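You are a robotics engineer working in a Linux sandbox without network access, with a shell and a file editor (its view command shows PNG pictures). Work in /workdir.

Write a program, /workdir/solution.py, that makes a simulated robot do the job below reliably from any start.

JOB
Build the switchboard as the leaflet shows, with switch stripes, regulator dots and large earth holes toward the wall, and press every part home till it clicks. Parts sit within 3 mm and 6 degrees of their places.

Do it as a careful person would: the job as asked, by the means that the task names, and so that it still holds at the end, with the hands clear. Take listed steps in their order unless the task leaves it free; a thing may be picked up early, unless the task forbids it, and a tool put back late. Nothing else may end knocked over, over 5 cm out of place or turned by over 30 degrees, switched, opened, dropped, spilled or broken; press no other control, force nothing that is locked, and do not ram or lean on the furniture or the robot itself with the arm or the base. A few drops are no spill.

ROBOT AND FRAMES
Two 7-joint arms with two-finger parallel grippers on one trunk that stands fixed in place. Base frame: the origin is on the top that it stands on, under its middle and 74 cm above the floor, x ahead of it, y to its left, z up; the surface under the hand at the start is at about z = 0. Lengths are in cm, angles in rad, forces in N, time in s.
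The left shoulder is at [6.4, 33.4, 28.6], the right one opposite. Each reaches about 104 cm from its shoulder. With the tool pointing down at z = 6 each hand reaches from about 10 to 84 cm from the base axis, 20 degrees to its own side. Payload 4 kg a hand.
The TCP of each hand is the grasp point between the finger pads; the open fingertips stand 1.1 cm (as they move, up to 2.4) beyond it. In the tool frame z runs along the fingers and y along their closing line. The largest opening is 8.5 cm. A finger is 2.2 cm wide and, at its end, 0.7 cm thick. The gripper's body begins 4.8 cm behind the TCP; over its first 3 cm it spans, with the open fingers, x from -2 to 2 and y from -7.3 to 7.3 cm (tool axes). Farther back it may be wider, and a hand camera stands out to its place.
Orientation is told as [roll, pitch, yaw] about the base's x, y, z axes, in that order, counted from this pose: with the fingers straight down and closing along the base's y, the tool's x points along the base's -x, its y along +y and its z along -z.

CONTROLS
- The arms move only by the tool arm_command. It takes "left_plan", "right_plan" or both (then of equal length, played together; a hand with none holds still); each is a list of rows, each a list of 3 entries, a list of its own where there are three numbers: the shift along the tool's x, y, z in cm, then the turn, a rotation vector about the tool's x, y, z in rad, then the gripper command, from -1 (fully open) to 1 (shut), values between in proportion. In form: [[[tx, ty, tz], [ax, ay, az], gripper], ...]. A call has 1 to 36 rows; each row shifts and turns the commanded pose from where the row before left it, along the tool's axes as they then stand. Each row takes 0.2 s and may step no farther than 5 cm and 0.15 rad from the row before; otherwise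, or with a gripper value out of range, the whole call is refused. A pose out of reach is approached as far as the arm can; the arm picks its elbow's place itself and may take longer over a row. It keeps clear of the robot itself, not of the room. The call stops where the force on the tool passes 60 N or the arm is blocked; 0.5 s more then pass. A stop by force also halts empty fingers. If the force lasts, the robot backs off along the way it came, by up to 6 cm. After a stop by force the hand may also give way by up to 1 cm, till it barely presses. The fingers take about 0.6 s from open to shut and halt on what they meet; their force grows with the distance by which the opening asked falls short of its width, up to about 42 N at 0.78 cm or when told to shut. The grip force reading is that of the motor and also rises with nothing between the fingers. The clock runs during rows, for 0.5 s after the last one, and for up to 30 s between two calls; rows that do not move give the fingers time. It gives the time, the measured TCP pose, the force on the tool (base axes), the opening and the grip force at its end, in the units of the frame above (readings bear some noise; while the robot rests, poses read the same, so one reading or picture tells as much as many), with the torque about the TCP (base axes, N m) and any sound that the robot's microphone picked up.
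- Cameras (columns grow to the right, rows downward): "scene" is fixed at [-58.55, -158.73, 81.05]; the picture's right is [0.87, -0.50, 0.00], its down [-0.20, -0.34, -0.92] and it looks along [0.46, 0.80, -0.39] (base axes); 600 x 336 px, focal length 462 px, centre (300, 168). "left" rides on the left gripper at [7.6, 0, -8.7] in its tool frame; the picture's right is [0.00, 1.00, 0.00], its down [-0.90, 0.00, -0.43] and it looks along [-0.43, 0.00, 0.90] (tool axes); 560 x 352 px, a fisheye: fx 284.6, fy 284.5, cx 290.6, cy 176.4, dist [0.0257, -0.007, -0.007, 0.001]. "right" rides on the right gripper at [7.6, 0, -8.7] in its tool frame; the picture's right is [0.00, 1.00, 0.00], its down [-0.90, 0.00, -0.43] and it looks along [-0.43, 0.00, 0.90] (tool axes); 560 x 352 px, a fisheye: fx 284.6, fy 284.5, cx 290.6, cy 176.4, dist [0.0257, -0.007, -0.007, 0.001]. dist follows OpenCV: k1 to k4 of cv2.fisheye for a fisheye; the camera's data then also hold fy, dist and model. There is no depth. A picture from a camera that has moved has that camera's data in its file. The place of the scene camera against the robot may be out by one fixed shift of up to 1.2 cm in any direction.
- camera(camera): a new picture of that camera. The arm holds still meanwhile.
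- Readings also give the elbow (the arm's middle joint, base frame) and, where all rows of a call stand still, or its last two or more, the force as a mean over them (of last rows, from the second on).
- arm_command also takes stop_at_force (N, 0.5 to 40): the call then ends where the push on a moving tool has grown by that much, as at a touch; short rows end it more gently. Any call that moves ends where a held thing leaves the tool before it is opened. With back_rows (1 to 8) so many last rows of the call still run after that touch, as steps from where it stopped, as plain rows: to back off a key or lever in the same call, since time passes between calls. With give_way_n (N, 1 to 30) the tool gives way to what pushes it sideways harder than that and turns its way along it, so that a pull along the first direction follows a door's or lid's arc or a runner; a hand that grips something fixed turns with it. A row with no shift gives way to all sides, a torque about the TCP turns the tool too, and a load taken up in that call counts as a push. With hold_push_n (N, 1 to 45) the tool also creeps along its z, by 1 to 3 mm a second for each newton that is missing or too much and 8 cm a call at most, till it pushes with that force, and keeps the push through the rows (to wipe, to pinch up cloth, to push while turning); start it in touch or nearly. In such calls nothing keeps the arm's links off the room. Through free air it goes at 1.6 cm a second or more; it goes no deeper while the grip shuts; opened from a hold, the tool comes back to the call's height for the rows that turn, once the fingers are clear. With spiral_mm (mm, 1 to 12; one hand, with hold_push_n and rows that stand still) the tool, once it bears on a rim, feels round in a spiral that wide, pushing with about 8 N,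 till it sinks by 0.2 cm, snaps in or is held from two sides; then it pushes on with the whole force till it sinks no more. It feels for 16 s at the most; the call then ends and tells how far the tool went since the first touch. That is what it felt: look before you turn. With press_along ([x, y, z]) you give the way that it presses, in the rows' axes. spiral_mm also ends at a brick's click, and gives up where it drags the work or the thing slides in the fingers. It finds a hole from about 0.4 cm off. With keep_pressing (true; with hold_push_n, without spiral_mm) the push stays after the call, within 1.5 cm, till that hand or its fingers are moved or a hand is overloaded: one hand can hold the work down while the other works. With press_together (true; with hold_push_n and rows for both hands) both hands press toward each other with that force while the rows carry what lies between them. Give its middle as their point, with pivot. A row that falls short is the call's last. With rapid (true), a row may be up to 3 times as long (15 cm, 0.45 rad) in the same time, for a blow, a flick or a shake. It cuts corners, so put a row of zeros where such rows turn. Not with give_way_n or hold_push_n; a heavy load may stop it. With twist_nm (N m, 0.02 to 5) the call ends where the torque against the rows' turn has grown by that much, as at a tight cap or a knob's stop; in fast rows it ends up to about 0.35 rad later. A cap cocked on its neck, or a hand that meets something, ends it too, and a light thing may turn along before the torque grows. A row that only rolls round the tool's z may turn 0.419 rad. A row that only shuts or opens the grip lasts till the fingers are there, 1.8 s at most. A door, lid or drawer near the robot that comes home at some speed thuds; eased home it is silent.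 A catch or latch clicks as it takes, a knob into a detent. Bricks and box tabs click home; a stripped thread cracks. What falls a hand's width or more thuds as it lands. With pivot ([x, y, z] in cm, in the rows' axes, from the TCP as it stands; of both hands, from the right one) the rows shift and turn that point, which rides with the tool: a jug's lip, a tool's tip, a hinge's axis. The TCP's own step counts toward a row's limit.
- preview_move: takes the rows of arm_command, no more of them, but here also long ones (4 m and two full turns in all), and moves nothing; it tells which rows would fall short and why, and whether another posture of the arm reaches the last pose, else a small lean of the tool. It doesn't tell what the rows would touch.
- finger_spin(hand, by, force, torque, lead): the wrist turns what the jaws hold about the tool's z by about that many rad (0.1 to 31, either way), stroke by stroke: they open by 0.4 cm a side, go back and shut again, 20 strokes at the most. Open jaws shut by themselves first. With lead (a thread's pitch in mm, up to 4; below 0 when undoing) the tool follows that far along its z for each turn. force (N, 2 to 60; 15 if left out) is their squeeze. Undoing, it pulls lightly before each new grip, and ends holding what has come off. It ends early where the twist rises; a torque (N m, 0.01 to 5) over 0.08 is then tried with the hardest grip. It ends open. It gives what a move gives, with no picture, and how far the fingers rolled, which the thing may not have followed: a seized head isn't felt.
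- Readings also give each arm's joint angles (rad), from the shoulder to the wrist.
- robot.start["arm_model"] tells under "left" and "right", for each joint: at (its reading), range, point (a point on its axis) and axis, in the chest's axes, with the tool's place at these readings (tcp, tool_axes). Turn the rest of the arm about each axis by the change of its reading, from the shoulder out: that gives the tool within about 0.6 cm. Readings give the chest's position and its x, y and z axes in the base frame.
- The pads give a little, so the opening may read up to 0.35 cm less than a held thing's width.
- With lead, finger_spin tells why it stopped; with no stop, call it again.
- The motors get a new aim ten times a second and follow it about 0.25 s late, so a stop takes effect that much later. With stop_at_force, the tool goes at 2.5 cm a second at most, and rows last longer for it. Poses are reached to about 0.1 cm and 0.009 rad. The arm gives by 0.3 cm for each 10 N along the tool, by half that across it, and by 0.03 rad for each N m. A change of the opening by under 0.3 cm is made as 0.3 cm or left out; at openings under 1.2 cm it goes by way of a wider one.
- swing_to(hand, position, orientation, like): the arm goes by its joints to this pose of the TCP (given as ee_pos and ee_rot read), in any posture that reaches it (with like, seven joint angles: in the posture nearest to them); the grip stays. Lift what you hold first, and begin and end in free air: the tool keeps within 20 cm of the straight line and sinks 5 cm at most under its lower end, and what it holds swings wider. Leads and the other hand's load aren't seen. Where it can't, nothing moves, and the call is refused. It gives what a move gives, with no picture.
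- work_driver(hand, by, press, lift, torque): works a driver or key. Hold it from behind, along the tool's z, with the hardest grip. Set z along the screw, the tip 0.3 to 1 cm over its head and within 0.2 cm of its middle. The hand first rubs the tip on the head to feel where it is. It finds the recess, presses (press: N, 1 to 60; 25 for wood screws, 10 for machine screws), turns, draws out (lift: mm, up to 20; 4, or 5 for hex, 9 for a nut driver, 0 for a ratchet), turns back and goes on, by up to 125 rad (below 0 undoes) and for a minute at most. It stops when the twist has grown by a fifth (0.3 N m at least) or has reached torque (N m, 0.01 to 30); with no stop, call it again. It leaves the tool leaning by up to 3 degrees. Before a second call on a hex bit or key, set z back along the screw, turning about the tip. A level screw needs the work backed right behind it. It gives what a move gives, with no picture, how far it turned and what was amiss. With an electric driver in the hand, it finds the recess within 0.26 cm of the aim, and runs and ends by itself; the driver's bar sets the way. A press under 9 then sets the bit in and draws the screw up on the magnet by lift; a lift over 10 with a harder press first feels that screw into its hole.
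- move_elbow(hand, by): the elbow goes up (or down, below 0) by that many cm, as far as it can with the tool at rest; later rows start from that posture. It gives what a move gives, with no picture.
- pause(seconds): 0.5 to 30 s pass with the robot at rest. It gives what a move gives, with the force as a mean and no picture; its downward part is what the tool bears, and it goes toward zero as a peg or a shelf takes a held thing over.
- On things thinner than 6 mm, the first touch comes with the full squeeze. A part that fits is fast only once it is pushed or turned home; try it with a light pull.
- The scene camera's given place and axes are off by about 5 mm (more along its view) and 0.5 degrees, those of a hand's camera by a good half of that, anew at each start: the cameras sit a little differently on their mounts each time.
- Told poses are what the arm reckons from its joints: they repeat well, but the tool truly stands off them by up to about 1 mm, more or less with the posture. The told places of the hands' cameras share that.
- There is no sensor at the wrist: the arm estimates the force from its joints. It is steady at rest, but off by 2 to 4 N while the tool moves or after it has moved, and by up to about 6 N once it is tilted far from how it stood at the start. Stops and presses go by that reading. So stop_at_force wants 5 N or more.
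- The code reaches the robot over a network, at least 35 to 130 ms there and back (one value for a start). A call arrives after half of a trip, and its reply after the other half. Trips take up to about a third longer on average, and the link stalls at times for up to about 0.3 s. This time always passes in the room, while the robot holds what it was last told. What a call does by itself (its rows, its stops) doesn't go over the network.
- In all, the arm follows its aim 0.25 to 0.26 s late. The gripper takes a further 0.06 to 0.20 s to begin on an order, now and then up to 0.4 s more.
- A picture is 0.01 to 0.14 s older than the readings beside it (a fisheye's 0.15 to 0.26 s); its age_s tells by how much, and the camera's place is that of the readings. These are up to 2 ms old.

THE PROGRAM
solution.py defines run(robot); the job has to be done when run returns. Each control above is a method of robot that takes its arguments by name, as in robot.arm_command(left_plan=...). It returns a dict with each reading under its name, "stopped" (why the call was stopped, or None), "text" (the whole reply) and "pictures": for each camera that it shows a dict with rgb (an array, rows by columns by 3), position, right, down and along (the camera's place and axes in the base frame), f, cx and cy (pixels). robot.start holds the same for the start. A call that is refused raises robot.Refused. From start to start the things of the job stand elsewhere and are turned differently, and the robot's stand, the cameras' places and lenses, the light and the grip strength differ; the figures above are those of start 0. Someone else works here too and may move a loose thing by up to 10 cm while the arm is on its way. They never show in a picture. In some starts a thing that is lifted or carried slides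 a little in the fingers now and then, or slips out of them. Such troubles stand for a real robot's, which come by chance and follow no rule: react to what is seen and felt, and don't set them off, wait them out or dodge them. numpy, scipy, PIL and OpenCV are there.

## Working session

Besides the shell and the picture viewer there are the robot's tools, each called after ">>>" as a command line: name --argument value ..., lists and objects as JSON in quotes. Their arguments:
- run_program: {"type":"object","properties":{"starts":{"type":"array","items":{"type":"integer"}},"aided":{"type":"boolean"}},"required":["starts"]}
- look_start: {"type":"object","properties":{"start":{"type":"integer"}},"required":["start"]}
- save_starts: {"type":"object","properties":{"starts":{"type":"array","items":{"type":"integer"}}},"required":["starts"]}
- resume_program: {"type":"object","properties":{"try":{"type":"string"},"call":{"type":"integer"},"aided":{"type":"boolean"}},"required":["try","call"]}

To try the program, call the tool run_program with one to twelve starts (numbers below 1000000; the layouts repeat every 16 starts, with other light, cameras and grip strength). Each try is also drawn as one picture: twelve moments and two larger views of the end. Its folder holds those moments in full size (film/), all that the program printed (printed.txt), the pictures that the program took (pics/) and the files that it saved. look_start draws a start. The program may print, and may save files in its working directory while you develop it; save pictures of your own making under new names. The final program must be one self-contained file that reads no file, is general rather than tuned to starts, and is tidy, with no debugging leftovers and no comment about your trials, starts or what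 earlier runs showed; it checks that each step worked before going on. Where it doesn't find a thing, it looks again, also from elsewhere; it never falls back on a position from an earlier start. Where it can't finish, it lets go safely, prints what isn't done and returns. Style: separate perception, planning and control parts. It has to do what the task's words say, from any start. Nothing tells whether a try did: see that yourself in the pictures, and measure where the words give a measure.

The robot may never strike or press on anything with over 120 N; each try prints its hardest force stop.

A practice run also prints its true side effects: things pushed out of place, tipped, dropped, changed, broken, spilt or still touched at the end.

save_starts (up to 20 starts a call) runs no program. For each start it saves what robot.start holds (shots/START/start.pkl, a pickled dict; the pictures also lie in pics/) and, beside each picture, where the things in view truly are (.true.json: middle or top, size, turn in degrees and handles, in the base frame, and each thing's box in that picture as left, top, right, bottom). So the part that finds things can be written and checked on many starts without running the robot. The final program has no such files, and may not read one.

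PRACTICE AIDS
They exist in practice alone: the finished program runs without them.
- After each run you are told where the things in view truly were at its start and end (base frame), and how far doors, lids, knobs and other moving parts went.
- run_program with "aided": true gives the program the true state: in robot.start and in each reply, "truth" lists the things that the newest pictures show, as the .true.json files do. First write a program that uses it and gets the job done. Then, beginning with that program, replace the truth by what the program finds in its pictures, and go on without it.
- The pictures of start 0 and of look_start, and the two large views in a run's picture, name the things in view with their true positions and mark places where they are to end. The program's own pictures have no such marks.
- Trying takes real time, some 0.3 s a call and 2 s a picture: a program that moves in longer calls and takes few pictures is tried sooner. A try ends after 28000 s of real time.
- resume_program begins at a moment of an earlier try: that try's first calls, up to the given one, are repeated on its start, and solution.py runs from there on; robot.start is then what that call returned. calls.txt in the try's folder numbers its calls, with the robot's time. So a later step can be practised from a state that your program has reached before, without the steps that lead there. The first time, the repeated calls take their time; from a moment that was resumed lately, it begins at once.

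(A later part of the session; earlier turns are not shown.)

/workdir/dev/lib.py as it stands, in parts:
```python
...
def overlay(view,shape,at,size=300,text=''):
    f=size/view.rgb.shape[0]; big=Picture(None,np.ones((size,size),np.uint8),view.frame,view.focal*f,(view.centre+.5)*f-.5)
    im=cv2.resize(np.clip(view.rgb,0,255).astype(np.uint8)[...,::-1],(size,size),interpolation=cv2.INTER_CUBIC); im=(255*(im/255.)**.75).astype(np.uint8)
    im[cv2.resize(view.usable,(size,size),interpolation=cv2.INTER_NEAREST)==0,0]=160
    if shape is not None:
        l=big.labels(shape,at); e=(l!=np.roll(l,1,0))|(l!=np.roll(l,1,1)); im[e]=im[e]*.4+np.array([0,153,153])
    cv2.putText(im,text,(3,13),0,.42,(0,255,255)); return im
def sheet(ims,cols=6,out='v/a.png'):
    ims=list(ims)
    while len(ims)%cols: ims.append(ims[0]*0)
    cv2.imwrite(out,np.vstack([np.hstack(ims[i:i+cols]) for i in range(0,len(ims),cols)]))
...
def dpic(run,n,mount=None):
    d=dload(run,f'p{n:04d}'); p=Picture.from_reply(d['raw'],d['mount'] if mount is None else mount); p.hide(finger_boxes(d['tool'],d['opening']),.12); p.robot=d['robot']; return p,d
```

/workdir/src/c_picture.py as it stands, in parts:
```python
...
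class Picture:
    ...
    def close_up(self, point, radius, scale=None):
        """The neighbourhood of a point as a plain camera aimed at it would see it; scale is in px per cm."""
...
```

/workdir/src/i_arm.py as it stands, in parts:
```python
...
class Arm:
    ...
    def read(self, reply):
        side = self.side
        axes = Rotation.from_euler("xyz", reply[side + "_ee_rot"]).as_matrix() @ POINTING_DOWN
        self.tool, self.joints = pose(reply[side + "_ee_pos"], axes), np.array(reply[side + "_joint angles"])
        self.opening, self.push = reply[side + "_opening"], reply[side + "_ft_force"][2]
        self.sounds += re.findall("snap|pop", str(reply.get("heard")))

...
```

```bash
cd /workdir; cat src/h_plan.py src/i_arm.py
```

```text
# ======================================================================================
# Planning: grasps, moves and views
# ======================================================================================

BITE = 0.75
SIGHT_LINE = unit(np.array([-0.3, 0, 0.95]))
SEAT_CLEARANCE = 3.0
SEATING_TILTS = np.radians([0, 10, -10, 20, -20])
TURNING_TILTS = np.radians([0, 10, -10, 20, -20, 28, -28, 35, -35, -42, 45, 52, 58])
CHANGE_OF_ARM = 14.0
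# Searches in their order: put-downs on the way, cramped grasps, and the cost at which an earlier find will do.
SEARCHES = [(0, False, 25), (0, True, 50), (1, False, 65), (1, True, 100), (2, False, 115), (2, True, 160)]


@dataclass
class Grasp:
    hold: np.ndarray    # the part's pose in the tool's frame
    meant: np.ndarray   # the same, as it was planned
    width: float
    opening: float
    cost: float

    def hand(self):
        return hand_balls(self.opening, self.width)

    def tool_for(self, target):
        """The tool's pose with the part at this target, or a little higher to keep the fingers off the table."""
        tool = target @ inverse(self.hold)
        return shifted(tool, np.clip(0.22 - lowest(carried(tool, self.hand())), 0, 0.6) * Z)


@dataclass
class Goal:
    """Where a held part goes next: to its seat, or else to the table."""
    station: Station
    target: np.ndarray
    seating: bool
    cost: float


@dataclass
class Move:
    part: Part
    grasp: Grasp
    pick: Station
    goal: Goal

    @property
    def cost(self):
        return self.pick.cost + self.goal.cost


def grasps_of(part, for_seating, cramped):
    """Ways to take a part as it lies, each as (grasp, tool pose, way back from it).

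    For cramped places the fingers may also open less, stay higher or lean to one side.
    """
    kind, result = part.kind, []
    shallow = for_seating or kind is COVER
    if for_seating and not part.upright:
        return result
    manners = [(1.3, 0, 0, 0)] + [(0.7, 0, 0, 18)] * cramped
    if cramped and not shallow and part.box.corners()[:, 2].max() > part.floor + 2:
        manners += [(1.3, 1.25, 0, 25), (0.7, 1.25, 0, 40), (1.0, 0.8, 0.2, 50), (1.0, 0.8, -0.2, 50)]
    frames = [part.pose @ alike for alike in kind.alike()] if for_seating or kind.symmetry == 0 else [part.pose]
    for at, axis in itertools.product(frames, [1] if shallow else [1, 2] if kind.symmetry == 0 else [1, 0, 2]):
        if abs(at[2, axis]) > 0.2:
            continue
        width = kind.grip_width(axis)
        point = place(at, kind.shape.centre if axis == 2 else kind.grip_point)
        yaws = np.arctan2(at[1, axis], at[0, axis]) + np.array([0.5, -0.5]) * np.pi
        for yaw, tilt, manner in itertools.product(yaws, SEATING_TILTS if shallow else TURNING_TILTS, manners):
            spare, height, lean, cost = manner
            corner = 1.1 * abs(np.sin(tilt))
            depth = (BITE - corner) / np.cos(tilt) if shallow else 1.1
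            lift = max(0, part.floor + height + 0.25 - (point[2] - depth * np.cos(tilt) - corner))
            back = pose((depth - fingertip(width)) * Z)
            hold = inverse(pose(point + lift * Z, tool_axes(yaw, tilt)) @ back) @ at
            tool = pose(point + lift * Z, turn(lean * flat_pose(0, 0, 0, yaw)[:3, 0]) @ tool_axes(yaw, tilt)) @ back
            cost += 330 * abs(tilt) if shallow else 6 * abs(tilt) + 15 * (axis == 2)
            cost += 40 * sum(gap < 1.5 and angle < 0.2 for gap, angle in (pose_gap(tool, bad) for bad in part.failed))
            grasp = Grasp(hold, hold, width, width + spare, cost)
            result.append((grasp, tool, HOVER * Z))
            if cramped and abs(tilt) > 0.3:
                result.append((replace(grasp, cost=cost + 10), tool, -HOVER * tool[:3, 2]))
    return result


def load_balls(kind, hold):
    """Points all over a held part, in the tool's frame."""
    low, high = kind.shape.low, kind.shape.high
    points = grid(*[np.linspace(a, b, 2 + int((b - a) / 4)) for a, b in zip(low, high)])
    return np.column_stack([place(hold, points), np.zeros(len(points))])


class Planner:
    """Chooses what the arms do; it moves nothing."""

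    def __init__(self, scene, arms):
        self.scene, self.arms = scene, arms
        self.active = None
        self.parked = {side: self.parking(side) for side in SIDES}

    def space(self, side, without=None, as_now=False):
        """The room for one arm, with the other arm parked, or as it stands now."""
        other = next(arm for arm in self.arms.values() if arm.side != side)
        joints = other.joints if as_now else self.parked[other.side]
        return Space(side, self.arms[side].kinematics, self.scene.obstacles(without),
                     other.kinematics.balls(joints, other.opening))

    def parking(self, side):
        """A posture high over the arm's own base, turned away from the other arm."""
        kinematics = self.arms[side].kinematics
        postures = np.array([tuck + heading * np.eye(7)[0] for tuck in TUCKED for heading in np.linspace(-2, 2, 21)])
        postures *= kinematics.signs
        space = Space(side, kinematics, self.scene.obstacles())
        clearance = space.clearance(postures, hand_balls(WIDEST, 0) + [0, 0, 0, 5])
        elbow, wrist, _ = kinematics.forward(postures)
        outward = np.sign(kinematics.shoulder[1]) * (elbow + 0.7 * wrist)[:, 1]
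        return postures[np.argmax(10 * clearance + outward - 4 * np.abs(postures[:, 0]))]

    def route(self, side, goal, hand, loaded=False):
        def surcharge(points):
            return loaded * (0.5 * ~self.scene.over_table(points) + 0.006 * np.maximum(points[:, 2] - 16, 0))

        return self.space(side, as_now=True).route(self.arms[side].joints, goal, hand, surcharge)

    # ---- moving parts

    def next_move(self, parts, seat):
        """The first move of a good way to bring one of these parts to the seat, or None."""
        starts = {side: arm.joints for side, arm in self.arms.items()}
        best = None
        for (stops, cramped, good_enough), part in itertools.product(SEARCHES, parts):
            if best and best.cost < good_enough:
                break
            move = self.best_move(part, seat, stops, starts, self.active, cramped)
            best = move if move and (not best or move.cost < best.cost) else best
        return best

    def picks(self, part, for_seating, cramped, starts, active):
        """Each (grasp, station) from which an arm can take the part, cheapest first."""
        grasps, found = grasps_of(part, for_seating, cramped), []
        for side, opening in itertools.product(starts, {entry[0].opening for entry in grasps}):
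            group, tools, aways = zip(*[entry for entry in grasps if entry[0].opening == opening])
            space, aways = self.space(side, part), np.array(aways)
            lifted = carried(np.array([[pose(share * away) for share in (0.3, 0.6)] for away in aways]),
                             load_balls(part.kind, part.pose))
            dragging = (aways[:, 2] < HOVER - 0.01) & (space.gap(lifted).min(1) < 0.3)
            extra = np.where(dragging, np.inf, [grasp.cost + CHANGE_OF_ARM * (side != active) for grasp in group])
            stations = space.stations(np.array(tools), group[0].hand(), starts[side], extra, aways)
            found += [(group[station.index], station) for station in stations]
        return sorted(found, key=lambda entry: entry[1].cost)

    def best_move(self, part, seat, stops, starts, active, cramped=False):
        """The best first move if the part is put down this many times on its way."""
        moves = []
        for grasp, pick in self.picks(part, stops == 0, cramped, starts, active):
            if len(moves) >= 4 - stops - (stops > 1) or any(pick.cost > move.cost for move in moves):
                break
            goal = self.best_goal(part, grasp, seat, stops, {**starts, pick.side: pick.joints}, pick.side)
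            moves += [Move(part, grasp, pick, goal)] if goal else []
        return min(moves, key=lambda move: move.cost, default=None)

    def best_goal(self, part, grasp, seat, stops, starts, side):
        if stops == 0:
            return self.goal_at(side, part, grasp, seat.pose(self.scene.boards[side]), True, starts[side])
        goals = []
        for goal in self.table_goals(side, part, grasp, starts[side], upright=stops == 1)[:24 // stops ** 2]:
            there = replace(part, pose=goal.target, floor=0.0, failed=[])
            after = self.best_move(there, seat, stops - 1, {**starts, side: goal.station.joints}, side)
            goals += [replace(goal, cost=goal.cost + after.cost)] if after else []
            if len(goals) >= 7 - 3 * stops:
                break
        return min(goals, key=lambda goal: goal.cost, default=None)

    def goal_at(self, side, part, grasp, target, seating, start):
        """The goal that brings the held part to this pose, or None."""
        lift = SEAT_CLEARANCE if seating else 0
        tool = shifted(grasp.tool_for(target), lift * Z)
        space = self.space(side, part)
        stations = space.stations(tool[None], grasp.hand(), start, away=(HOVER - lift) * Z)
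        if stations and (seating or space.gap(load_balls(part.kind, target)) > 0.8):
            return Goal(stations[0], target, seating, stations[0].cost)
        return None

    def any_goal(self, side, part, grasp):
        """Some place for a held part that cannot go where it was meant to."""
        start = self.arms[side].joints
        goals = self.table_goals(side, part, grasp, start, True) or self.table_goals(side, part, grasp, start, False)
        goal = goals[0] if goals else self.goal_at(side, part, grasp, part.pose, False, start)
        if goal is None:
            raise Trouble(f"there is no room to set the {part.kind.name} down")
        return goal

    def table_goals(self, side, part, grasp, start, upright):
        """Places on the table where the held part can be stood, cheapest first."""
        kind, goals = part.kind, []
        for rest in kind.rests[:1] if upright or kind is COVER else kind.rests[:5]:
            tool = grasp.tool_for(rest)
            if abs(tool[2, 1]) > 0.15 or not -0.76 < np.arctan2(tool[2, 0], -tool[2, 2]) < 1.07:
                continue
            spots, costs = self.free_spots(part, self.arms[side].kinematics.shoulder)
            yaws = np.linspace(0, 2 * np.pi, 12, endpoint=False)
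            places = np.array([flat_pose(*spot, yaw) for spot in spots for yaw in yaws]).reshape(-1, 4, 4)
            extra = np.repeat(costs, len(yaws)) + (200 if kind is COVER else 20)
            stations = self.space(side, part).stations(places @ tool, grasp.hand(), start, extra)
            goals += [Goal(station, places[station.index] @ rest, False, station.cost) for station in stations]
        goals.sort(key=lambda goal: goal.cost)
        rank = [sum(apart(goal.target[:3, 3], other.target[:3, 3]) < 3 for other in goals[:index])
                for index, goal in enumerate(goals[:150])]
        return [goal for goal, count in zip(goals, rank) if count < 2]

    def free_spots(self, part, shoulder):
        """Some well spread points of bare table, and what each costs."""
        points, room = self.scene.room(part)
        room = room - np.linalg.norm(part.kind.shape.high[:2])
        reach = np.linalg.norm((points - shoulder)[:, :2], axis=1)
        cost = 10 * ramp(room, 6, 1.5) + 0.08 * np.linalg.norm((points - part.centre)[:, :2], axis=1)
        cost += 0.1 * np.linalg.norm((points - self.scene.board[:3, 3])[:, :2], axis=1) + 10 * ramp(abs(reach - 48), 14, 30)
        cost[(room < 1.5) | (reach > 88) | (reach < 16)] = np.inf
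        spots, costs = [], []
        while len(spots) < 18 and np.isfinite(cost.min(initial=np.inf)):
            spots.append(points[cost.argmin()])
            costs.append(cost.min())
            cost[np.linalg.norm(points - spots[-1], axis=1) < 7] = np.inf
        return spots, costs

    def press_station(self, seat):
        """The station from which the fingertips press the part home, and their pose once it is home."""
        kind, offers = seat.kind, []
        beside = sum(np.sign(other.column - seat.column) for other in self.scene.seated if other.row == seat.row
                     and abs(other.column - seat.column) < 1.6) * (kind.family == "narrow")
        quarters = [0, 2] if kind.family == "narrow" else range(4)
        yaws, tilts = grid(np.array(quarters) * np.pi / 2, SEATING_TILTS).T
        for side, arm in self.arms.items():
            at = seat.pose(self.scene.boards[side])
            point = place(at, (-0.15 * beside, 0, kind.press_height))
            tools = np.array([pose(point, tool_axes(yaw_of(at) + yaw, tilt))
                              @ pose((1.1 * np.sign(tilt), 0, -fingertip(kind.press_opening)))
                              for yaw, tilt in zip(yaws, tilts)])
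            extra = 150 * np.abs(tilts) + 3 * CHANGE_OF_ARM * (side != self.active)
            stations = self.space(side).stations(shifted(tools, SEAT_CLEARANCE * Z), hand_balls(WIDEST, 0), arm.joints,
                                                 extra, (HOVER - SEAT_CLEARANCE) * Z)
            offers += [(station, tools[station.index]) for station in stations]
        if not offers:
            raise Trouble(f"no hand can press the {kind.name}")
        return min(offers, key=lambda offer: offer[0].cost)

    # ---- looking

    def view_stations(self, side, eyes, yaws, tilts, rise=0.0):
        """Tool poses that put the camera at each of these points with each yaw and tilt, as far as possible."""
        arm = self.arms[side]
        tools = np.array([pose(eye, tool_axes(yaw, tilt)) @ pose(-arm.camera[:3, 3])
                          for eye, yaw, tilt in zip(eyes, yaws, tilts)])
        hand = hand_balls(WIDEST, WIDEST) + [0, 0, 0, 2]
        return self.space(side).stations(tools, hand, arm.joints, CHANGE_OF_ARM * (side != self.active), rise * Z)

    def views_of(self, side, point, yaws, distances, rise=0.0):
        """Stations from which the camera looks at the point, just past the fingers."""
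        yaws, tilts, distances = grid(yaws, np.radians([0, 20, -15, 45]), distances).T
        eyes = [point - distance * tool_axes(yaw, tilt) @ SIGHT_LINE
                for yaw, tilt, distance in zip(yaws, tilts, distances)]
        extra = 15 * np.abs(tilts) + distances
        stations = [replace(station, cost=station.cost + extra[station.index])
                    for station in self.view_stations(side, eyes, yaws, tilts, rise)]
        return sorted(stations, key=lambda station: station.cost)

    def board_views(self, side, yaw):
        """Stations that look at the board from about this side, both from their hover and from close by."""
        centre = self.scene.board[:3, 3]
        return (self.views_of(side, centre, [yaw], (15, 19), 9)
                or self.views_of(side, centre, [yaw - 0.6, yaw, yaw + 0.6], (17, 24, 34), 6))

    def best_survey(self, sides):
        """The station that shows most of the unsearched table for its cost, and how many square cm it shows."""
        cells, weights = self.scene.unsearched_cells()
        places = grid(np.arange(-50, 51, 12.5), np.arange(-36, 37, 12), [36, 46], np.arange(8) * np.pi / 4, [0.1, 0.5])
        offers = [(0.0, 0.0, None)]
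        for side in sides:
            arm = self.arms[side]
            stations = self.view_stations(side, place(self.scene.ground, places[:, :3]), places[:, 3], places[:, 4])
            for station in stations[:400]:
                area = weights @ self.scene.searchable(replace(arm.blank, frame=station.tool @ arm.camera), cells)
                offers.append((area / (station.cost + 15), area, station))
        return max(offers, key=lambda offer: offer[0])[:0:-1]


# ======================================================================================
# Control
# ======================================================================================

class Refusal(Trouble):
    """The robot would not begin a move."""


class Arm:
    """Moves one arm and keeps its readings. Rows count from the aim, which is the commanded pose."""

    def __init__(self, robot, side):
        self.robot, self.side = robot, side
        self.kinematics = Kinematics(robot.start["arm_model"][side], np.array(robot.start["chest position"]))
        self.mount = np.eye(4)
        self.sounds = []
        self.read(robot.start)
        self.aim, self.asked_opening = self.tool, WIDEST
        self.blank = self.picture(robot.start)
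        self.camera = inverse(self.tool) @ self.blank.frame

    def read(self, reply):
        side = self.side
        axes = Rotation.from_euler("xyz", reply[side + "_ee_rot"]).as_matrix() @ POINTING_DOWN
        self.tool, self.joints = pose(reply[side + "_ee_pos"], axes), np.array(reply[side + "_joint angles"])
        self.opening, self.push = reply[side + "_opening"], reply[side + "_ft_force"][2]
        self.sounds += re.findall("snap|pop", str(reply.get("heard")))

    def call(self, control, goal, **arguments):
        """Runs a control that moves toward the goal; tells whether it ran to its end."""
        try:
            reply = control(**arguments)
        except self.robot.Refused as refusal:
            raise Refusal(f"the {self.side} arm refused a move: {refusal}") from refusal
        self.read(reply)
        short = any("out of reach" in key for key in reply)
        self.aim = self.tool if short or reply["stopped"] else goal
        if short and pose_gap(self.tool, goal)[0] > 0.3:
            raise Trouble(f"the {self.side} arm fell short of its aim")
        return not reply["stopped"]

    def line(self, goal, step=4.0, **options):
        """Goes straight to the goal; tells whether nothing stopped it."""
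        start, axes = self.aim, self.aim[:3, :3]
        shift, spin = goal[:3, 3] - start[:3, 3], turn_vector(axes.T @ goal[:3, :3])
        count = int(np.clip(np.ceil(max(np.linalg.norm(shift) / step, np.linalg.norm(spin) / 0.12)), 1, 36))
        command, rows = float(np.clip(1 - 2 * self.asked_opening / WIDEST, -1, 1)), []
        for _ in range(count):
            rows.append([(axes.T @ shift / count).tolist(), (spin / count).tolist(), command])
            axes = axes @ turn(spin / count)
        done = self.call(self.robot.arm_command, goal, **{self.side + "_plan": rows}, **options)
        if not done and np.linalg.norm(shift) > 0.1:
            way = unit(shift) * (unit(shift) @ (self.tool - start)[:3, 3])
            self.aim = pose(start[:3, 3] + way, goal[:3, :3] if np.linalg.norm(spin) < 0.01 else self.tool[:3, :3])
        return done

    def feel(self, goal, force, step=0.4):
        """Goes slowly to the goal; tells whether it got there without meeting this force."""
        return self.line(goal, step, stop_at_force=force)

    def back_off(self, goal):
        """Goes straight to the goal, though the fingers report on the way that they are empty now."""
        if not self.line(goal) and not self.line(goal):
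            raise Trouble(f"the {self.side} hand is caught")

    def grip(self, opening):
        if opening != self.asked_opening:
            self.asked_opening = opening
            self.line(self.aim)

    def swing(self, joints, tool=None, splits=3):
        """Goes by the joints; where the robot will not do that in one piece, in shorter ones or in a line."""
        tool = self.kinematics.forward(joints)[2] if tool is None else tool
        with warnings.catch_warnings(action="ignore"):
            angles = Rotation.from_matrix(tool[:3, :3] @ POINTING_DOWN).as_euler("xyz")
        try:
            return self.call(self.robot.swing_to, tool, hand=self.side, position=tool[:3, 3].tolist(),
                             orientation=angles.tolist(), like=joints.tolist())
        except Refusal:
            if splits == 0:
                return self.line(tool)
            return self.swing((self.joints + joints) / 2, None, splits - 1) and self.swing(joints, tool, splits - 1)

    def ease(self):
        """Takes the aim up to where the tool is, so that it no longer pushes."""
        lag = self.tool[2, 3] - self.aim[2, 3]
        if lag > 0.15:
            self.line(shifted(self.aim, (lag - 0.08) * Z))

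    def clicked(self):
        return self.sounds[-1:] == ["snap"]

    def picture(self, reply):
        picture = Picture.from_reply(reply["pictures"][self.side], self.mount)
        picture.hide(finger_boxes(self.tool, self.opening), 0.12)
        return picture

    def look(self):
        self.read(self.robot.pause(seconds=0.5))
        return self.picture(self.robot.camera(camera=self.side))
```

```bash
cd /workdir; cat src/j_job.py; cat dev/debug.py dev/x_drop.py
```

```text
# ======================================================================================
# The job
# ======================================================================================

HARDEST_PRESS = 52.0


class Job:
    def __init__(self, robot):
        self.arms = {side: Arm(robot, side) for side in SIDES}
        self.overview = Picture.from_reply(robot.start["pictures"]["scene"])
        self.scene = self.planner = None
        self.load = None    # (part, grasp) while the active arm holds something

    @property
    def arm(self):
        return self.arms[self.planner.active]

    def build(self):
        self.find_bearings()
        for side in sorted(SIDES, key=lambda side: -apart(self.arms[side].kinematics.shoulder, self.scene.board[:3, 3])):
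            self.retry(self.measure_board, side)
            self.retry(self.survey, [side], 250)
        for seat in SEATS:
            self.retry(self.fill, seat, attempts=10)

    def retry(self, step, *arguments, attempts=3):
        for attempt in range(attempts):
            try:
                return step(*arguments)
            except Trouble as trouble:
                if attempt == attempts - 1:
                    raise
                print(f"Trying again, since {trouble}.")
                self.get_clear()

    def finish(self):
        """Lets go of what is held, and takes both hands away."""
        if self.planner is not None and self.planner.active is not None:
            self.get_clear()
            for side in SIDES:
                self.park(side)

    # ---- getting about

    def follow(self, arm, goal, hand, tool=None):
        route = self.planner.route(arm.side, goal, hand, self.load is not None)
        for joints in route:
            done = arm.swing(joints, tool if joints is route[-1] else None)
            self.check_load()
            if not done:
                raise Trouble(f"the {arm.side} arm was stopped on its way")

    def park(self, side):
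        arm, goal = self.arms[side], self.planner.parked[side]
        if pose_gap(arm.tool, arm.kinematics.forward(goal)[2])[0] > 1.5:
            self.follow(arm, goal, hand_balls(arm.opening, arm.opening))

    def travel(self, station, opening=None):
        """Brings the station's arm to hover there, with the other arm out of the way."""
        self.park(next(side for side in SIDES if side != station.side))
        self.planner.active = station.side
        arm = self.arm
        if opening is not None:
            arm.grip(opening)
        hand = hand_balls(arm.opening, arm.opening)
        if self.load is not None:
            hand = np.concatenate([hand, load_balls(self.load[0].kind, self.load[1].hold)])
        distance, angle = pose_gap(arm.aim, station.hover)
        if distance < 2.5 and angle < 0.3 and np.abs(arm.joints - station.joints).max() < 0.5:
            arm.back_off(station.hover)
            self.check_load()
        else:
            self.follow(arm, station.joints, hand, station.hover)

    def check_load(self):
        if self.load is not None and self.arm.opening < self.load[1].width - 0.6:
            part, self.load = self.load[0], None
            self.scene.search_again(self.arm.tool[:3, 3], 10)
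            raise Trouble(f"the {part.kind.name} slipped out of the fingers")

    def get_clear(self):
        """After trouble: lifts the hand and sets down what it holds."""
        if self.planner.active is None:
            return
        arm = self.arm
        if self.load is None and arm.asked_opening < arm.opening - 0.5:
            arm.grip(arm.opening + 0.8)
        arm.back_off(shifted(arm.aim, max(0.0, 9.0 - arm.aim[2, 3]) * Z))
        if self.load is not None:
            self.deliver(self.planner.any_goal(arm.side, *self.load), None)

    # ---- looking

    def take_picture(self):
        picture = self.arm.look()
        picture.robot = np.concatenate([MAST_BALLS, *[
            arm.kinematics.balls(arm.joints, arm.opening)[:20 if arm is self.arm else None] for arm in self.arms.values()]])
        return picture

    def look_from(self, station):
        self.travel(station, WIDEST)
        picture = self.take_picture()
        self.scene.note_leaflet(picture)
        self.scene.note(picture)
        return picture

    def find_bearings(self):
        """Finds the board, the leaflet and the wall, from higher up if the first pictures do not show them."""
        pictures = [self.overview] + [arm.blank for arm in self.arms.values()]
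        for attempt in range(4):
            board, strength = find_board(pictures)
            if strength > 1.0:
                break
            for arm in self.arms.values():
                arm.line(shifted(arm.aim, (12 if attempt == 0 else 0) * Z))
                arm.line(arm.aim @ flat_pose(0, 0, 0, -1.3 * np.sign(arm.joints[6]) * arm.kinematics.signs[6]))
                pictures.append(arm.look())
        else:
            raise Trouble("the board is not to be seen")
        self.scene = Scene(find_board(pictures, facing_wall(board, pictures))[0])
        for picture in pictures:
            self.scene.note_from_afar(picture)
        for picture in pictures[1:]:
            self.scene.note_cover(picture)
        self.planner = Planner(self.scene, self.arms)

    def measure_board(self, side):
        """Looks at the empty board from all round; that gives its place and the camera's own error."""
        scene, arm, pictures = self.scene, self.arms[side], []
        headings = list(yaw_of(scene.board) + np.arange(4) * np.pi / 2)
        while headings:
            views = [self.planner.board_views(side, yaw) for yaw in headings]
            best = int(np.argmin([stations[0].cost if stations else np.inf for stations in views]))
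            headings.pop(best)
            if views[best]:
                self.travel(views[best][0], WIDEST)
                pictures.append(self.take_picture())
                arm.back_off(views[best][0].tool)
                pictures.append(self.take_picture())
                arm.back_off(views[best][0].hover)
        if len(pictures) < 4:
            raise Trouble(f"the {side} hand cannot look at the board")
        board, correction, fit = calibrate(pictures, find_board(pictures, scene.board)[0])
        if fit < 0.75:
            raise Trouble("the board's edges are not clear")
        scene.board = scene.boards[side] = board
        arm.mount = arm.mount @ correction
        for picture in pictures:
            picture.frame = picture.frame @ correction
            scene.note_leaflet(picture)
        for picture in pictures[::2]:
            scene.note(picture)

    def survey(self, sides, least_area):
        """Looks for missing parts as long as a view shows this many square cm that are unsearched."""
        for _ in range(12):
            if all(self.scene.spare(seat.kind) >= 0 for seat in SEATS):
                break
            station, area = self.planner.best_survey(sides)
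            if area < least_area:
                break
            self.look_from(station)

    def look_closely(self, part, yaws):
        views = [station for side in SIDES for station in self.planner.views_of(side, part.centre, yaws, (20, 26))]
        if views:
            self.look_from(min(views, key=lambda station: station.cost))

    def parts_for(self, seat):
        """The loose parts of the seat's kind; searches for one if none is known."""
        scene, inspected = self.scene, []
        for rounds_left in (2, 1, 0):
            for _ in range(25):
                parts = [part for part in scene.parts if part.kind is seat.kind]
                if parts:
                    return sorted(parts, key=lambda part: (not part.upright, apart(part.centre, self.arm.tool[:3, 3])))
                doubtful = [part for part in scene.parts if seat.kind in part.doubts and part not in inspected]
                surplus = [part for part in doubtful if scene.spare(part.kind) > 0]
                station, area = self.planner.best_survey(SIDES)
                if surplus or (doubtful and area < 3):
                    part = min(surplus or doubtful, key=lambda part: part.doubts[seat.kind])
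                    inspected.append(part)
                    self.look_closely(part, np.arctan2(*part.pose[1::-1, 2]) + np.linspace(-0.8, 0.8, 5))
                elif area >= 3:
                    self.look_from(station)
                else:
                    break
            scene.search_again(scene.board[:3, 3], 40)
        raise Trouble(f"no {seat.kind.name} is to be found")

    # ---- working

    def fill(self, seat):
        for _ in range(6):
            self.survey(SIDES, 10)
            move = self.approach(seat)
            self.take(move)
            if self.deliver(move.goal, seat):
                self.press(seat)
                return
        raise Trouble(f"the {seat.kind.name} does not come to stand upright")

    def approach(self, seat):
        """Hovers over a part for the seat, which has just been measured; gives the move for it."""
        move = None
        for _ in range(8):
            parts, visited = self.parts_for(seat), move
            move = visited and visited.part in parts and self.planner.next_move([visited.part], seat)
            move = move or self.planner.next_move(parts, seat)
            if not move:
                raise Trouble(f"no hand can take a {seat.kind.name}")
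            part = move.part
            if visited and visited.part is part and part.age > 1:
                self.look_closely(part, np.random.uniform(0, 2 * np.pi) + np.arange(3) * 2.1)
                move = None
                continue
            distance, angle = pose_gap(self.arms[move.pick.side].tool, move.pick.hover)
            self.reach(move)
            if part.age <= 1 and visited and distance < 2.5 and angle < 0.3:
                return move
            self.scene.note(self.take_picture())
        raise Trouble(f"the {seat.kind.name} cannot be made out")

    def reach(self, move):
        try:
            self.travel(move.pick, move.grasp.opening)
        except Trouble:
            move.part.failed.append(move.pick.tool)
            raise

    def take(self, move):
        arm, part, grasp = self.arm, move.part, move.grasp
        part.failed.append(move.pick.tool)
        part.age = 99
        if not arm.feel(move.pick.tool, 10, 0.6):
            arm.back_off(move.pick.hover)
            raise Trouble(f"the fingers met something at the {part.kind.name}")
        arm.grip(0)
        if abs(arm.opening - grasp.width) > 0.45:
            arm.grip(grasp.opening)
            arm.back_off(move.pick.hover)
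            raise Trouble(f"the fingers did not get the {part.kind.name}")
        self.scene.parts.remove(part)
        self.load = part, grasp
        arm.back_off(move.pick.hover)
        self.check_load()

    def deliver(self, goal, seat):
        """Carries the load to its goal and lets go of it there; tells whether that is its seat."""
        part, entries = self.load[0], 0
        for _ in range(5):
            self.travel(goal.station)
            if not self.see_load() and goal.seating:
                raise Trouble(f"the {part.kind.name} does not show between the fingers as it should")
            arm, grasp = self.arm, self.load[1]
            exact = self.planner.goal_at(arm.side, part, grasp, goal.target, goal.seating, arm.joints)
            if exact is None:
                goal = self.planner.any_goal(arm.side, part, grasp)
            elif pose_gap(exact.station.hover, arm.tool)[1] > 0.3:
                goal = exact
            elif not goal.seating:
                self.stand(exact)
                return False
            elif self.insert(exact, seat):
                return True
            elif (entries := entries + 1) == 2:
                break
        raise Trouble(f"the {part.kind.name} does not go into its place")

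    def see_load(self):
        """Measures how the load sits between the fingers; tells whether it showed clearly."""
        (part, grasp), picture, tool = self.load, self.take_picture(), self.arm.tool
        self.check_load()
        hold, fit = measure_hold(picture, tool, part.kind, grasp.meant)
        clear = fit > (0.15 if part.kind.shape.smooth else 0.4)
        if clear:
            self.load = part, replace(grasp, hold=hold)
        picture.hide([part.kind.shape.box(tool @ self.load[1].hold)], 0.4)
        if part.kind is not COVER:
            self.scene.note(picture)
        return clear

    def stand(self, goal):
        arm, (part, grasp), station = self.arm, self.load, goal.station
        self.travel(station)
        for force in (6, 9):
            arm.feel(shifted(station.tool, -0.2 * Z), force, 0.5)
            self.check_load()
            if arm.tool[2, 3] < station.tool[2, 3] + 0.6:
                break
        else:
            arm.back_off(station.hover)
            raise Trouble(f"the {part.kind.name} met something on its way down")
        arm.ease()
        self.load = None
        self.scene.parts.append(Part(part.kind, goal.target, part.doubts))
        arm.grip(grasp.opening)
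        arm.back_off(station.hover)

    def insert(self, goal, seat):
        """Pushes the held part into its seat and lets go; if it does not enter, lifts it again and says so."""
        arm, (part, grasp) = self.arm, self.load
        kind, home = part.kind, goal.target @ inverse(grasp.hold)
        tips = lowest(carried(home, hand_balls(grasp.width, grasp.width))) - self.scene.board[2, 3]
        arm.sounds.clear()
        self.travel(goal.station)
        arm.line(shifted(home, (kind.sink + 0.9) * Z))
        arm.feel(shifted(home, max(0.0, 0.1 - tips) * Z), kind.entry_force, 0.25)
        self.check_load()
        if arm.tool[2, 3] - home[2, 3] > kind.sink - kind.least_entry:
            arm.back_off(goal.station.hover)
            return False
        arm.ease()
        self.load = None
        arm.grip(grasp.width + 0.8)
        arm.back_off(shifted(goal.station.hover, 0.5 * Z))
        return True

    def press(self, seat):
        """Presses the part until it clicks, and checks with a picture that it is home."""
        kind, clicked = seat.kind, self.arm.clicked()
        station, home = self.planner.press_station(seat)
        self.travel(station, kind.press_opening)
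        arm = self.arm
        arm.sounds[:] = ["snap"] * clicked
        arm.line(shifted(home, (kind.sink + 0.3) * Z))
        arm.feel(shifted(home, -0.7 * Z), 22, 0.25)
        for _ in range(14):
            if arm.clicked() or arm.push > HARDEST_PRESS or arm.tool[2, 3] > home[2, 3] + kind.sink - 0.3:
                break
            arm.line(shifted(arm.aim, -0.3 * Z))
        height = arm.tool[2, 3] - home[2, 3]
        arm.back_off(shifted(station.hover, 2 * Z))
        arm.grip(WIDEST)
        offset, fit = measure_seated(self.take_picture(), kind, seat.pose(self.scene.boards[arm.side]))
        if not arm.clicked():
            raise Trouble(f"the {kind.name} did not click home")
        self.scene.seated.append(seat)


def run(robot):
    np.random.seed(0)
    job = Job(robot)
    for step in (job.build, job.finish):
        try:
            step()
        except Trouble as trouble:
            print(f"Stopped, since {trouble}.")
    undone = [seat.kind.name for seat in SEATS if job.scene is None or seat not in job.scene.seated]
    print("Not fitted: " + ", ".join(undone) if undone else "The switchboard is built.")


# ---------------- development wrapper ----------------
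import pickle, time, io, os, traceback, functools
np.set_printoptions(precision=2, suppress=True, linewidth=200)
DBG = dict(t=0.0, n=0, pic=0, truth=None, job=None)
import builtins
def _log(*a):
    with open('log.txt', 'a') as f: builtins.print(f"{DBG['t']:6.1f} #{DBG['n']}", *a, file=f)
def print(*a):
    _log('!!', *a); builtins.print(f"#{DBG['n']}", str(a[0])[:110])
def _named():
    N = {k: v for k, v in globals().items() if isinstance(v, (type, Kind)) and getattr(v, '__module__', None) == Job.__module__}
    N.update({f'seat{i}': s for i, s in enumerate(SEATS)}); return N
def dbg_dump(obj, name, robot=None):
    ids = {id(v): k for k, v in _named().items()}
    class P(pickle.Pickler):
        def persistent_id(s, o): return 'robot' if isinstance(o, Spy) else ids.get(id(o))
    with open(name, 'wb') as f: P(f).dump(obj)
def dbg_load(name, robot=None):
    N = _named(); N['robot'] = robot
    class U(pickle.Unpickler):
        def persistent_load(s, k): return N[k]
    return U(open(name, 'rb')).load()
class Spy:
    def __init__(s, r): s.r = r; s.start = r.start; s.Refused = r.Refused
    def __getattr__(s, name):
        def f(**k):
            try: rep = getattr(s.r, name)(**k)
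            except s.r.Refused as e: _log('REFUSED', name, str(e)[:100], np.array(k.get('like', []))); raise
            DBG['n'] += 1; DBG['t'] = rep.get('t', DBG['t'])
            if DBG['t'] > 2600: _log('TIME LIMIT'); builtins.print('TIME LIMIT'); raise SystemExit
            if name == 'camera': DBG['truth'] = rep.get('truth'); DBG['raw'] = rep['pictures']
            odd = {a: str(b)[:150] for a, b in rep.items() if b is not None and not a.startswith(('left_', 'right_', 'chest', 'text', 'truth', 'pictures', 'left joints', 'right joints', 'stopped in', 'taken', 'stops so far')) and a != 't'}
            if odd and not (list(odd) == ['stopped'] and 'stop_at_force' in k and 'left the' not in odd['stopped']): _log('  ~', name, odd)
            return rep
        return f
def _things():
    T = DBG['truth']; return [] if T is None else T['things'] if isinstance(T, dict) else T
def _near(p):
    T = _things()
    if not T: return ''
    t = min(T, key=lambda t: np.linalg.norm(np.array(t['centre']) - p)); return f"| true {t['name'][:11]} d={np.array(t['centre']) - p} yaw {t['yaw']} tilt {t['tilt']}"
def _tilt(T): return round(np.degrees(np.arctan2(T[2, 0], -T[2, 2])))
def _wrap(cls, name, after=None, before=None):
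    f = getattr(cls, name) if cls else globals()[name]
    @functools.wraps(f)
    def g(*a, **k):
        if before: before(*a, **k)
        r = f(*a, **k)
        if after: after(r, *a, **k)
        return r
    setattr(cls, name, g) if cls else globals().__setitem__(name, g)
def _pic(r, job):
    DBG['pic'] += 1; a = job.arm; raw = DBG['raw'][a.side]
    dbg_dump(dict(raw=raw, mount=a.mount, tool=a.tool, opening=a.opening, robot=r.robot, truth=_things(), load=job.load, side=a.side, boards=job.scene.boards,
                  parts=job.scene.parts, seated=job.scene.seated, leaflet=job.scene.leaflet, battens=job.scene.battens), f"p{DBG['n']:04d}.pkl")
_wrap(Job, 'take_picture', _pic)
_wrap(Job, 'retry', before=lambda job, *a, **k: DBG.update(job=job))
_wrap(Job, 'get_clear', before=lambda job: dbg_dump(job, f"t{DBG['n']:04d}.pkl"))
_wrap(None, 'calibrate', lambda r, P, *a: _log('calibrate', len(P), r[0][:3, 3], round(np.degrees(yaw_of(r[0])), 2), r[1][:3, 3], np.degrees(turn_vector(r[1][:3, :3])), round(r[2], 2)))
def _inventory(r, job, *a):
    if DBG.get('inv') == DBG['pic'] or (a[1] == 10 and not any(job.scene.spare(s.kind) for s in SEATS)): return
    DBG['inv'] = DBG['pic']
    _log('survey', len(job.scene.parts), 'parts; spare', {k.name: job.scene.spare(k) for k in SMALL_KINDS + [COVER] if job.scene.spare(k)}, 'clutter', [place(inverse(job.scene.ground), b.frame[:3, 3])[:2].round().tolist() for b in job.scene.clutter])
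_wrap(Job, 'survey', _inventory)
def _fill(job, seat):
    i = SEATS.index(seat); _log(f'=== seat {i} {seat.kind.name}'); dbg_dump((job, DBG['n'], i), f"s{DBG['n']:04d}.pkl")
_wrap(Job, 'fill', before=_fill)
def _take(job, m):
    p = m.part; d = sorted(p.doubts.values()) + [0]
    _log(f"take {m.pick.side[0]} {p.kind.name} at {p.centre} up {p.pose[2,2]:.2f} tilt {_tilt(m.pick.tool)} w {m.grasp.width:.1f}/{m.grasp.opening:.1f} cost {m.cost:.0f} doubt {d[1]:.1f} ->", 'seat' if m.goal.seating else m.goal.target[:2, 3], _tilt(m.goal.station.tool), _near(p.centre))
_wrap(Job, 'take', before=_take)
def _hold(r, pic, tool, kind, hold):
    c = kind.shape.centre; _log(f"  hold fit {r[1]:.2f} d {place(r[0], c) - place(hold, c)} rot {np.degrees(turn_vector(r[0][:3,:3] @ hold[:3,:3].T)).round(1)}", _near(place(tool @ r[0], c)))
_wrap(None, 'measure_hold', _hold)
_wrap(None, 'measure_seated', lambda r, pic, kind, home: _log(f"  seated fit {r[1]:.2f} off {r[0][:3,3]} rot {np.degrees(turn_vector(r[0][:3,:3])).round(1)}", _near(place(home, kind.shape.centre))))
def _feel(r, arm, goal, force, *a):
    if force != 10 or not r: _log(f"  feel {force} {'ok' if r else 'STOP'} left {(arm.tool - goal)[:3,3]} push {arm.push}")
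_wrap(Arm, 'feel', _feel)
def _line(r, arm, goal, *a, **k):
    if arm.push > 12 and not k: _log(f"    push {arm.push} z {arm.tool[2,3]}")
_wrap(Arm, 'line', _line)
_wrap(Scene, 'lose', before=lambda s, p: _log('  lose', p.kind.name, p.centre))
_wrap(Job, 'look_from', lambda r, job, st: _log('  view', st.side[0], place(inverse(job.scene.ground), r.eye).round(), len(job.scene.parts)))
_run = run
def run(robot):
    spy = Spy(robot); t0 = time.process_time()
    try:
        if RESUME:
            job, DBG['n'], i = dbg_load(RESUME, spy); np.random.seed(1)
            try:
                for seat in SEATS[i:STOP]: job.retry(job.fill, seat, attempts=10)
            except Trouble as e: _log('STOPPED', e)
            if STOP >= 16: job.finish()
        else:
            if STOP < 16: _wrap(Job, 'fill', before=lambda job, seat: (_ for _ in ()).throw(SystemExit) if SEATS.index(seat) >= STOP else None)
            _run(spy)
    except SystemExit: pass
    except Exception: _log(traceback.format_exc()); builtins.print(traceback.format_exc()[-700:])
    _log('cpu', round(time.process_time() - t0))

_insert = Job.insert
def _drop(job, goal, seat):
    i = SEATS.index(seat); a = job.arm
    key = int(abs(a.robot.start['left_ee_pos'][0] * 100)); rng = np.random.default_rng(key + i)
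    if i < 3 + key % 11: return _insert(job, goal, seat)
    part, grasp = job.load
    off = np.r_[rng.uniform(-5, 5, 2), 1] if rng.random() < 0.25 else np.r_[0, 0, -rng.uniform(0, 2)]
    a.line(shifted(a.aim, off)); a.sounds.clear(); job.load = None; a.grip(grasp.width + 0.8)
    a.line(shifted(a.aim, 3 * Z)); a.grip(WIDEST); job.take_picture()
    home = seat.pose(job.scene.board)
    T = [t for t in _things() if abs(t['size'][0] - part.kind.grip_width(0)) < 0.3 or part.kind is COVER]
    T = [t for t in T if t['centre'][2] > 3 and not any(np.linalg.norm(t['centre'] - place(s.pose(job.scene.board), s.kind.shape.centre)) < 0.4 for s in job.scene.seated)]
    _log('DROP', i, part.kind.name, off, [(t['name'][:8], place(inverse(home), t['centre']).round(1).tolist(), t['tilt'], round(t['yaw'] - np.degrees(yaw_of(home)))) for t in T])
    if T and apart(T[0]['centre'], home[:3, 3]) < 0.4 and T[0]['tilt'] < 8: return True
    dbg_dump((job, DBG['n'], i), f"d{DBG['n']:04d}.pkl")
    if not T:
        job.scene.search_again(a.tool[:3, 3], 10); raise Trouble('dropped to the table')
    for yaw in yaw_of(job.scene.board) + np.arange(4) * np.pi / 2:
        v = job.planner.board_views(a.side, yaw)
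        if v: job.travel(v[0], WIDEST); job.take_picture()
    raise SystemExit
Job.insert = _drop
```

```bash
cd /workdir; cat dev/lib.py dev/ed.py; grep -h DROP runs/017_start*/log.txt | cut -c1-200; for s in 6 8 11 12 13 14 15; do echo $s $(ls runs/017_start$s/p*.pkl | tail -6 | xargs -n1 basename | tr '\n' ' '); done; grep -c slipped runs/01[0-7]_start*/log.txt | grep -v ':0' | tr '\n' ' '
```

```text
import os,pickle,json,glob,time,sys
os.chdir('/workdir')
for _f in sorted(glob.glob('src/*.py'),key=lambda f:f.split('_')[0]): exec(compile(open(_f).read(),_f,'exec'))
np.set_printoptions(precision=2,suppress=True,linewidth=170)
NAMES={'white switch module':WHITE_SWITCH,'red switch module':RED_SWITCH,'grey blank module':BLANK,'indicator module':INDICATOR,'outlet module':OUTLET,'regulator module':REGULATOR,'orange lens':LENS,'regulator grip':KNOB}
def truth_of(s):
    T={}
    for c in ['scene','left','right']:
        for th in json.load(open(f'shots/{s}/pics/000_{c}.true.json'))['things']: T[(th['name'],tuple(th['centre']))]=th
    return list(T.values())
def true_pose(t,side=2):
    k=NAMES[t['name']]; r=k.rests[0] if t['tilt']<20 else k.shape.resting(X if side==1 else -X)
    return k,flat_pose(t['centre'][0],t['centre'][1],0,np.radians(t['yaw']))@r
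def tool_of(d,c): return pose(d[c+'_ee_pos'],Rotation.from_euler('xyz',d[c+'_ee_rot']).as_matrix()@POINTING_DOWN)
def shot(run,name):
    rep=pickle.load(open(glob.glob(f'runs/{run:03d}_*')[0]+f'/{name}.pkl','rb')); return Picture.from_reply(list(rep['pictures'].values())[0]),rep
def overlay(view,shape,at,size=300,text=''):
    f=size/view.rgb.shape[0]; big=Picture(None,np.ones((size,size),np.uint8),view.frame,view.focal*f,(view.centre+.5)*f-.5)
    im=cv2.resize(np.clip(view.rgb,0,255).astype(np.uint8)[...,::-1],(size,size),interpolation=cv2.INTER_CUBIC); im=(255*(im/255.)**.75).astype(np.uint8)
    im[cv2.resize(view.usable,(size,size),interpolation=cv2.INTER_NEAREST)==0,0]=160
    if shape is not None:
        l=big.labels(shape,at); e=(l!=np.roll(l,1,0))|(l!=np.roll(l,1,1)); im[e]=im[e]*.4+np.array([0,153,153])
    cv2.putText(im,text,(3,13),0,.42,(0,255,255)); return im
def sheet(ims,cols=6,out='v/a.png'):
    ims=list(ims)
    while len(ims)%cols: ims.append(ims[0]*0)
    cv2.imwrite(out,np.vstack([np.hstack(ims[i:i+cols]) for i in range(0,len(ims),cols)]))
def tipz(o): return 2.4-5.69+np.sqrt(32.66-(o/2-.5)**2)
_d=pickle.load(open('shots/0/start.pkl','rb')); CAM0=inverse(tool_of(_d,'left'))@Picture.from_reply(_d['pictures']['left']).frame
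def own(p,o=8.5):
    p.hide(finger_boxes(p.frame@inverse(CAM0),o),.2); return p
def _named():
    N = {k: v for k, v in globals().items() if isinstance(v, (type, Kind)) and getattr(v, '__module__', None) == Job.__module__}
    N.update({f'seat{i}': s for i, s in enumerate(SEATS)}); return N
def dload(run,name):
    N=_named(); N['robot']=None
    class U(pickle.Unpickler):
        def persistent_load(s,k): return N[k]
    return U(open(rdir(run)+f'/{name}.pkl','rb')).load()
def rdir(run): return glob.glob(f'runs/{run:03d}_*')[0] if isinstance(run,int) else f'runs/{run[0]:03d}_start{run[1]}'
def dpic(run,n,mount=None):
    d=dload(run,f'p{n:04d}'); p=Picture.from_reply(d['raw'],d['mount'] if mount is None else mount); p.hide(finger_boxes(d['tool'],d['opening']),.12); p.robot=d['robot']; return p,d
def sub(f,a,b):
    f='/workdir/'+(f if '/' in f else __import__('glob').glob('/workdir/src/'+f+'_*.py')[0][9:])
    s=open(f).read(); assert s.count(a)==1,(f,s.count(a),a); open(f,'w').write(s.replace(a,b))
def between(f,a,b,new):
    f='/workdir/'+(f if '/' in f else __import__('glob').glob('/workdir/src/'+f+'_*.py')[0][9:])
    s=open(f).read(); assert s.count(a)==1,(f,s.count(a),a); i=s.index(a); j=s.index(b,i+len(a)) if b else len(s); open(f,'w').write(s[:i]+new+s[j:])
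 753.8 #403 DROP 5 white switch [ 0.    0.   -1.09] [('white sw', [0.5, 0.0, 2.9], 39, 0)]
1004.2 #606 DROP 11 red switch [ 0.    0.   -0.79] [('red swit', [3.0, 0.1, 1.8], 82, 200)]
 859.7 #524 DROP 9 indicator [ 0.    0.   -1.73] [('indicato', [0.2, 0.3, 3.2], 14, 1)]
 707.9 #418 DROP 7 outlet [ 0.    0.   -1.11] [('outlet m', [0.1, -0.0, 2.5], 26, 0)]
 790.6 #454 DROP 7 outlet [ 0.    0.   -1.02] [('outlet m', [0.0, 0.0, 1.6], 0, 0)]
 862.0 #498 DROP 8 red switch [ 3.38 -3.15  1.  ] [('red swit', [4.6, 0.0, 1.7], 0, 0)]
 604.0 #354 DROP 5 white switch [-1.27 -1.49  1.  ] []
 849.5 #502 DROP 8 red switch [-0.22  2.42  1.  ] []
 880.2 #523 DROP 8 red switch [-0.22  2.42  1.  ] [('red swit', [2.5, -3.6, 3.1], 86, -30)]
 824.2 #487 DROP 7 outlet [ 0.    0.   -1.88] [('outlet m', [0.0, 0.1, 2.5], 26, 0)]
1327.0 #768 DROP 13 lens [ 0.    0.   -1.69] [('orange l', [-0.0, 0.1, 0.8], 0, 174)]
1374.7 #800 DROP 14 regulator grip [ 0.    0.   -0.38] [('regulato', [0.0, -0.0, 0.9], 0, -130)]
6 p0517.pkl p0523.pkl p0526.pkl p0529.pkl p0532.pkl p0535.pkl
8 p0481.pkl p0487.pkl p0490.pkl p0493.pkl p0496.pkl p0499.pkl
11 p0397.pkl p0403.pkl p0406.pkl p0409.pkl p0412.pkl p0415.pkl
12 p0600.pkl p0606.pkl p0609.pkl p0612.pkl p0615.pkl p0618.pkl
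13 p0518.pkl p0524.pkl p0527.pkl p0530.pkl p0533.pkl p0536.pkl
14 p0412.pkl p0418.pkl p0421.pkl p0424.pkl p0427.pkl p0430.pkl
15 p0492.pkl p0498.pkl p0501.pkl p0504.pkl p0507.pkl p0510.pkl
runs/015_start0/log.txt:1 runs/016_start4/log.txt:2 runs/017_start10/log.txt:2 runs/017_start11/log.txt:1 runs/017_start15/log.txt:1 runs/017_start6/log.txt:1 runs/017_start8/log.txt:1 runs/017_start9/log.txt:3 
```

```bash
cd /workdir; cat > dev/t20.py <<'E'
exec(open('/workdir/dev/lib.py').read())
CASES={6:523,8:487,11:403,12:606,13:524,14:418,15:498}
ims=[]
for s in (6,11,12,13):
    for k in range(1,5):
        p,d=dpic((17,s),CASES[s]+3*k); b=d['boards'][d['side']]
        ims.append(overlay(p.close_up(b[:3,3],14),None,None,380,f'{s} {k}'))
sheet(ims,4)
E
python dev/t20.py; grep -h -B3 slipped runs/01[5-7]_start*/log.txt | grep -v '~' | cut -c1-150 | tail -30
```

```text
1094.2 #649   feel 6 STOP left [-0.08  0.05  2.67] push -0.7
1094.2 #649 !! Trying again, since the outlet slipped out of the fingers.
--
 139.4 #66 === seat 0 white switch
 159.1 #71 take r white switch at [ 22.31 -13.8    1.1 ] up 0.07 tilt -28 w 4.5/5.8 cost 55 doubt 28.2 -> [ 37.72 -53.65] 58 | true white switc d=[ 0.
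 167.5 #75 !! Trying again, since the white switch slipped out of the fingers.
--
 351.3 #188 === seat 2 white switch
 363.6 #193 take r white switch at [32.13  8.43  1.08] up 0.07 tilt -28 w 4.5/5.8 cost 53 doubt 27.7 -> [36.1  -1.83] 58 | true white switc d=[-0.03 -
 375.7 #197 !! Trying again, since the white switch slipped out of the fingers.
--
 396.4 #225   feel 6 ok left [-0.04  0.02  0.11] push 2.1
 404.9 #232 take l blank at [58.42 47.19  1.47] up 1.00 tilt 0 w 4.5/5.8 cost 6 doubt 16.2 -> seat 0 | true grey blank  d=[ 0.08 -0.09  0.03] yaw 90.0
 412.1 #236 !! Trying again, since the blank slipped out of the fingers.
--
 173.9 #85   feel 6 STOP left [0.   0.06 0.38] push 1.3
 182.8 #92 take l white switch at [41.9  54.23  1.75] up 1.00 tilt 0 w 4.5/5.8 cost 5 doubt 32.1 -> seat 0 | true white switc d=[ 0.   -0.13 -0.05] ya
 190.6 #96 !! Trying again, since the white switch slipped out of the fingers.
--
 503.4 #294 survey 13 parts; spare {'white switch': 1} clutter []
 524.7 #302 take r white switch at [21.77  8.02  1.1 ] up 0.07 tilt -28 w 4.5/5.8 cost 68 doubt 29.8 -> [16.04 19.31] 58 | true white switc d=[-0.07  
 538.3 #307 !! Trying again, since the white switch slipped out of the fingers.
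--
 562.3 #315   lose white switch [30.05 -8.06  1.12]
 564.0 #316 take l white switch at [22.94 -3.81  1.13] up 0.07 tilt -28 w 4.5/5.8 cost 86 doubt 32.6 -> [18.87 -0.49] 58 | true white switc d=[ 0.06  
 571.8 #320 !! Trying again, since the white switch slipped out of the fingers.
--
 959.3 #552   feel 6 ok left [-0.06 -0.01  0.09] push 2.2
 968.0 #559 take r indicator at [ 40.02 -52.85   1.88] up 1.00 tilt 0 w 4.5/5.8 cost 8 doubt 17.5 -> seat 0 | true indicator m d=[ 0.08  0.05 -0.08] y
 976.2 #563 !! Trying again, since the indicator slipped out of the fingers.
```

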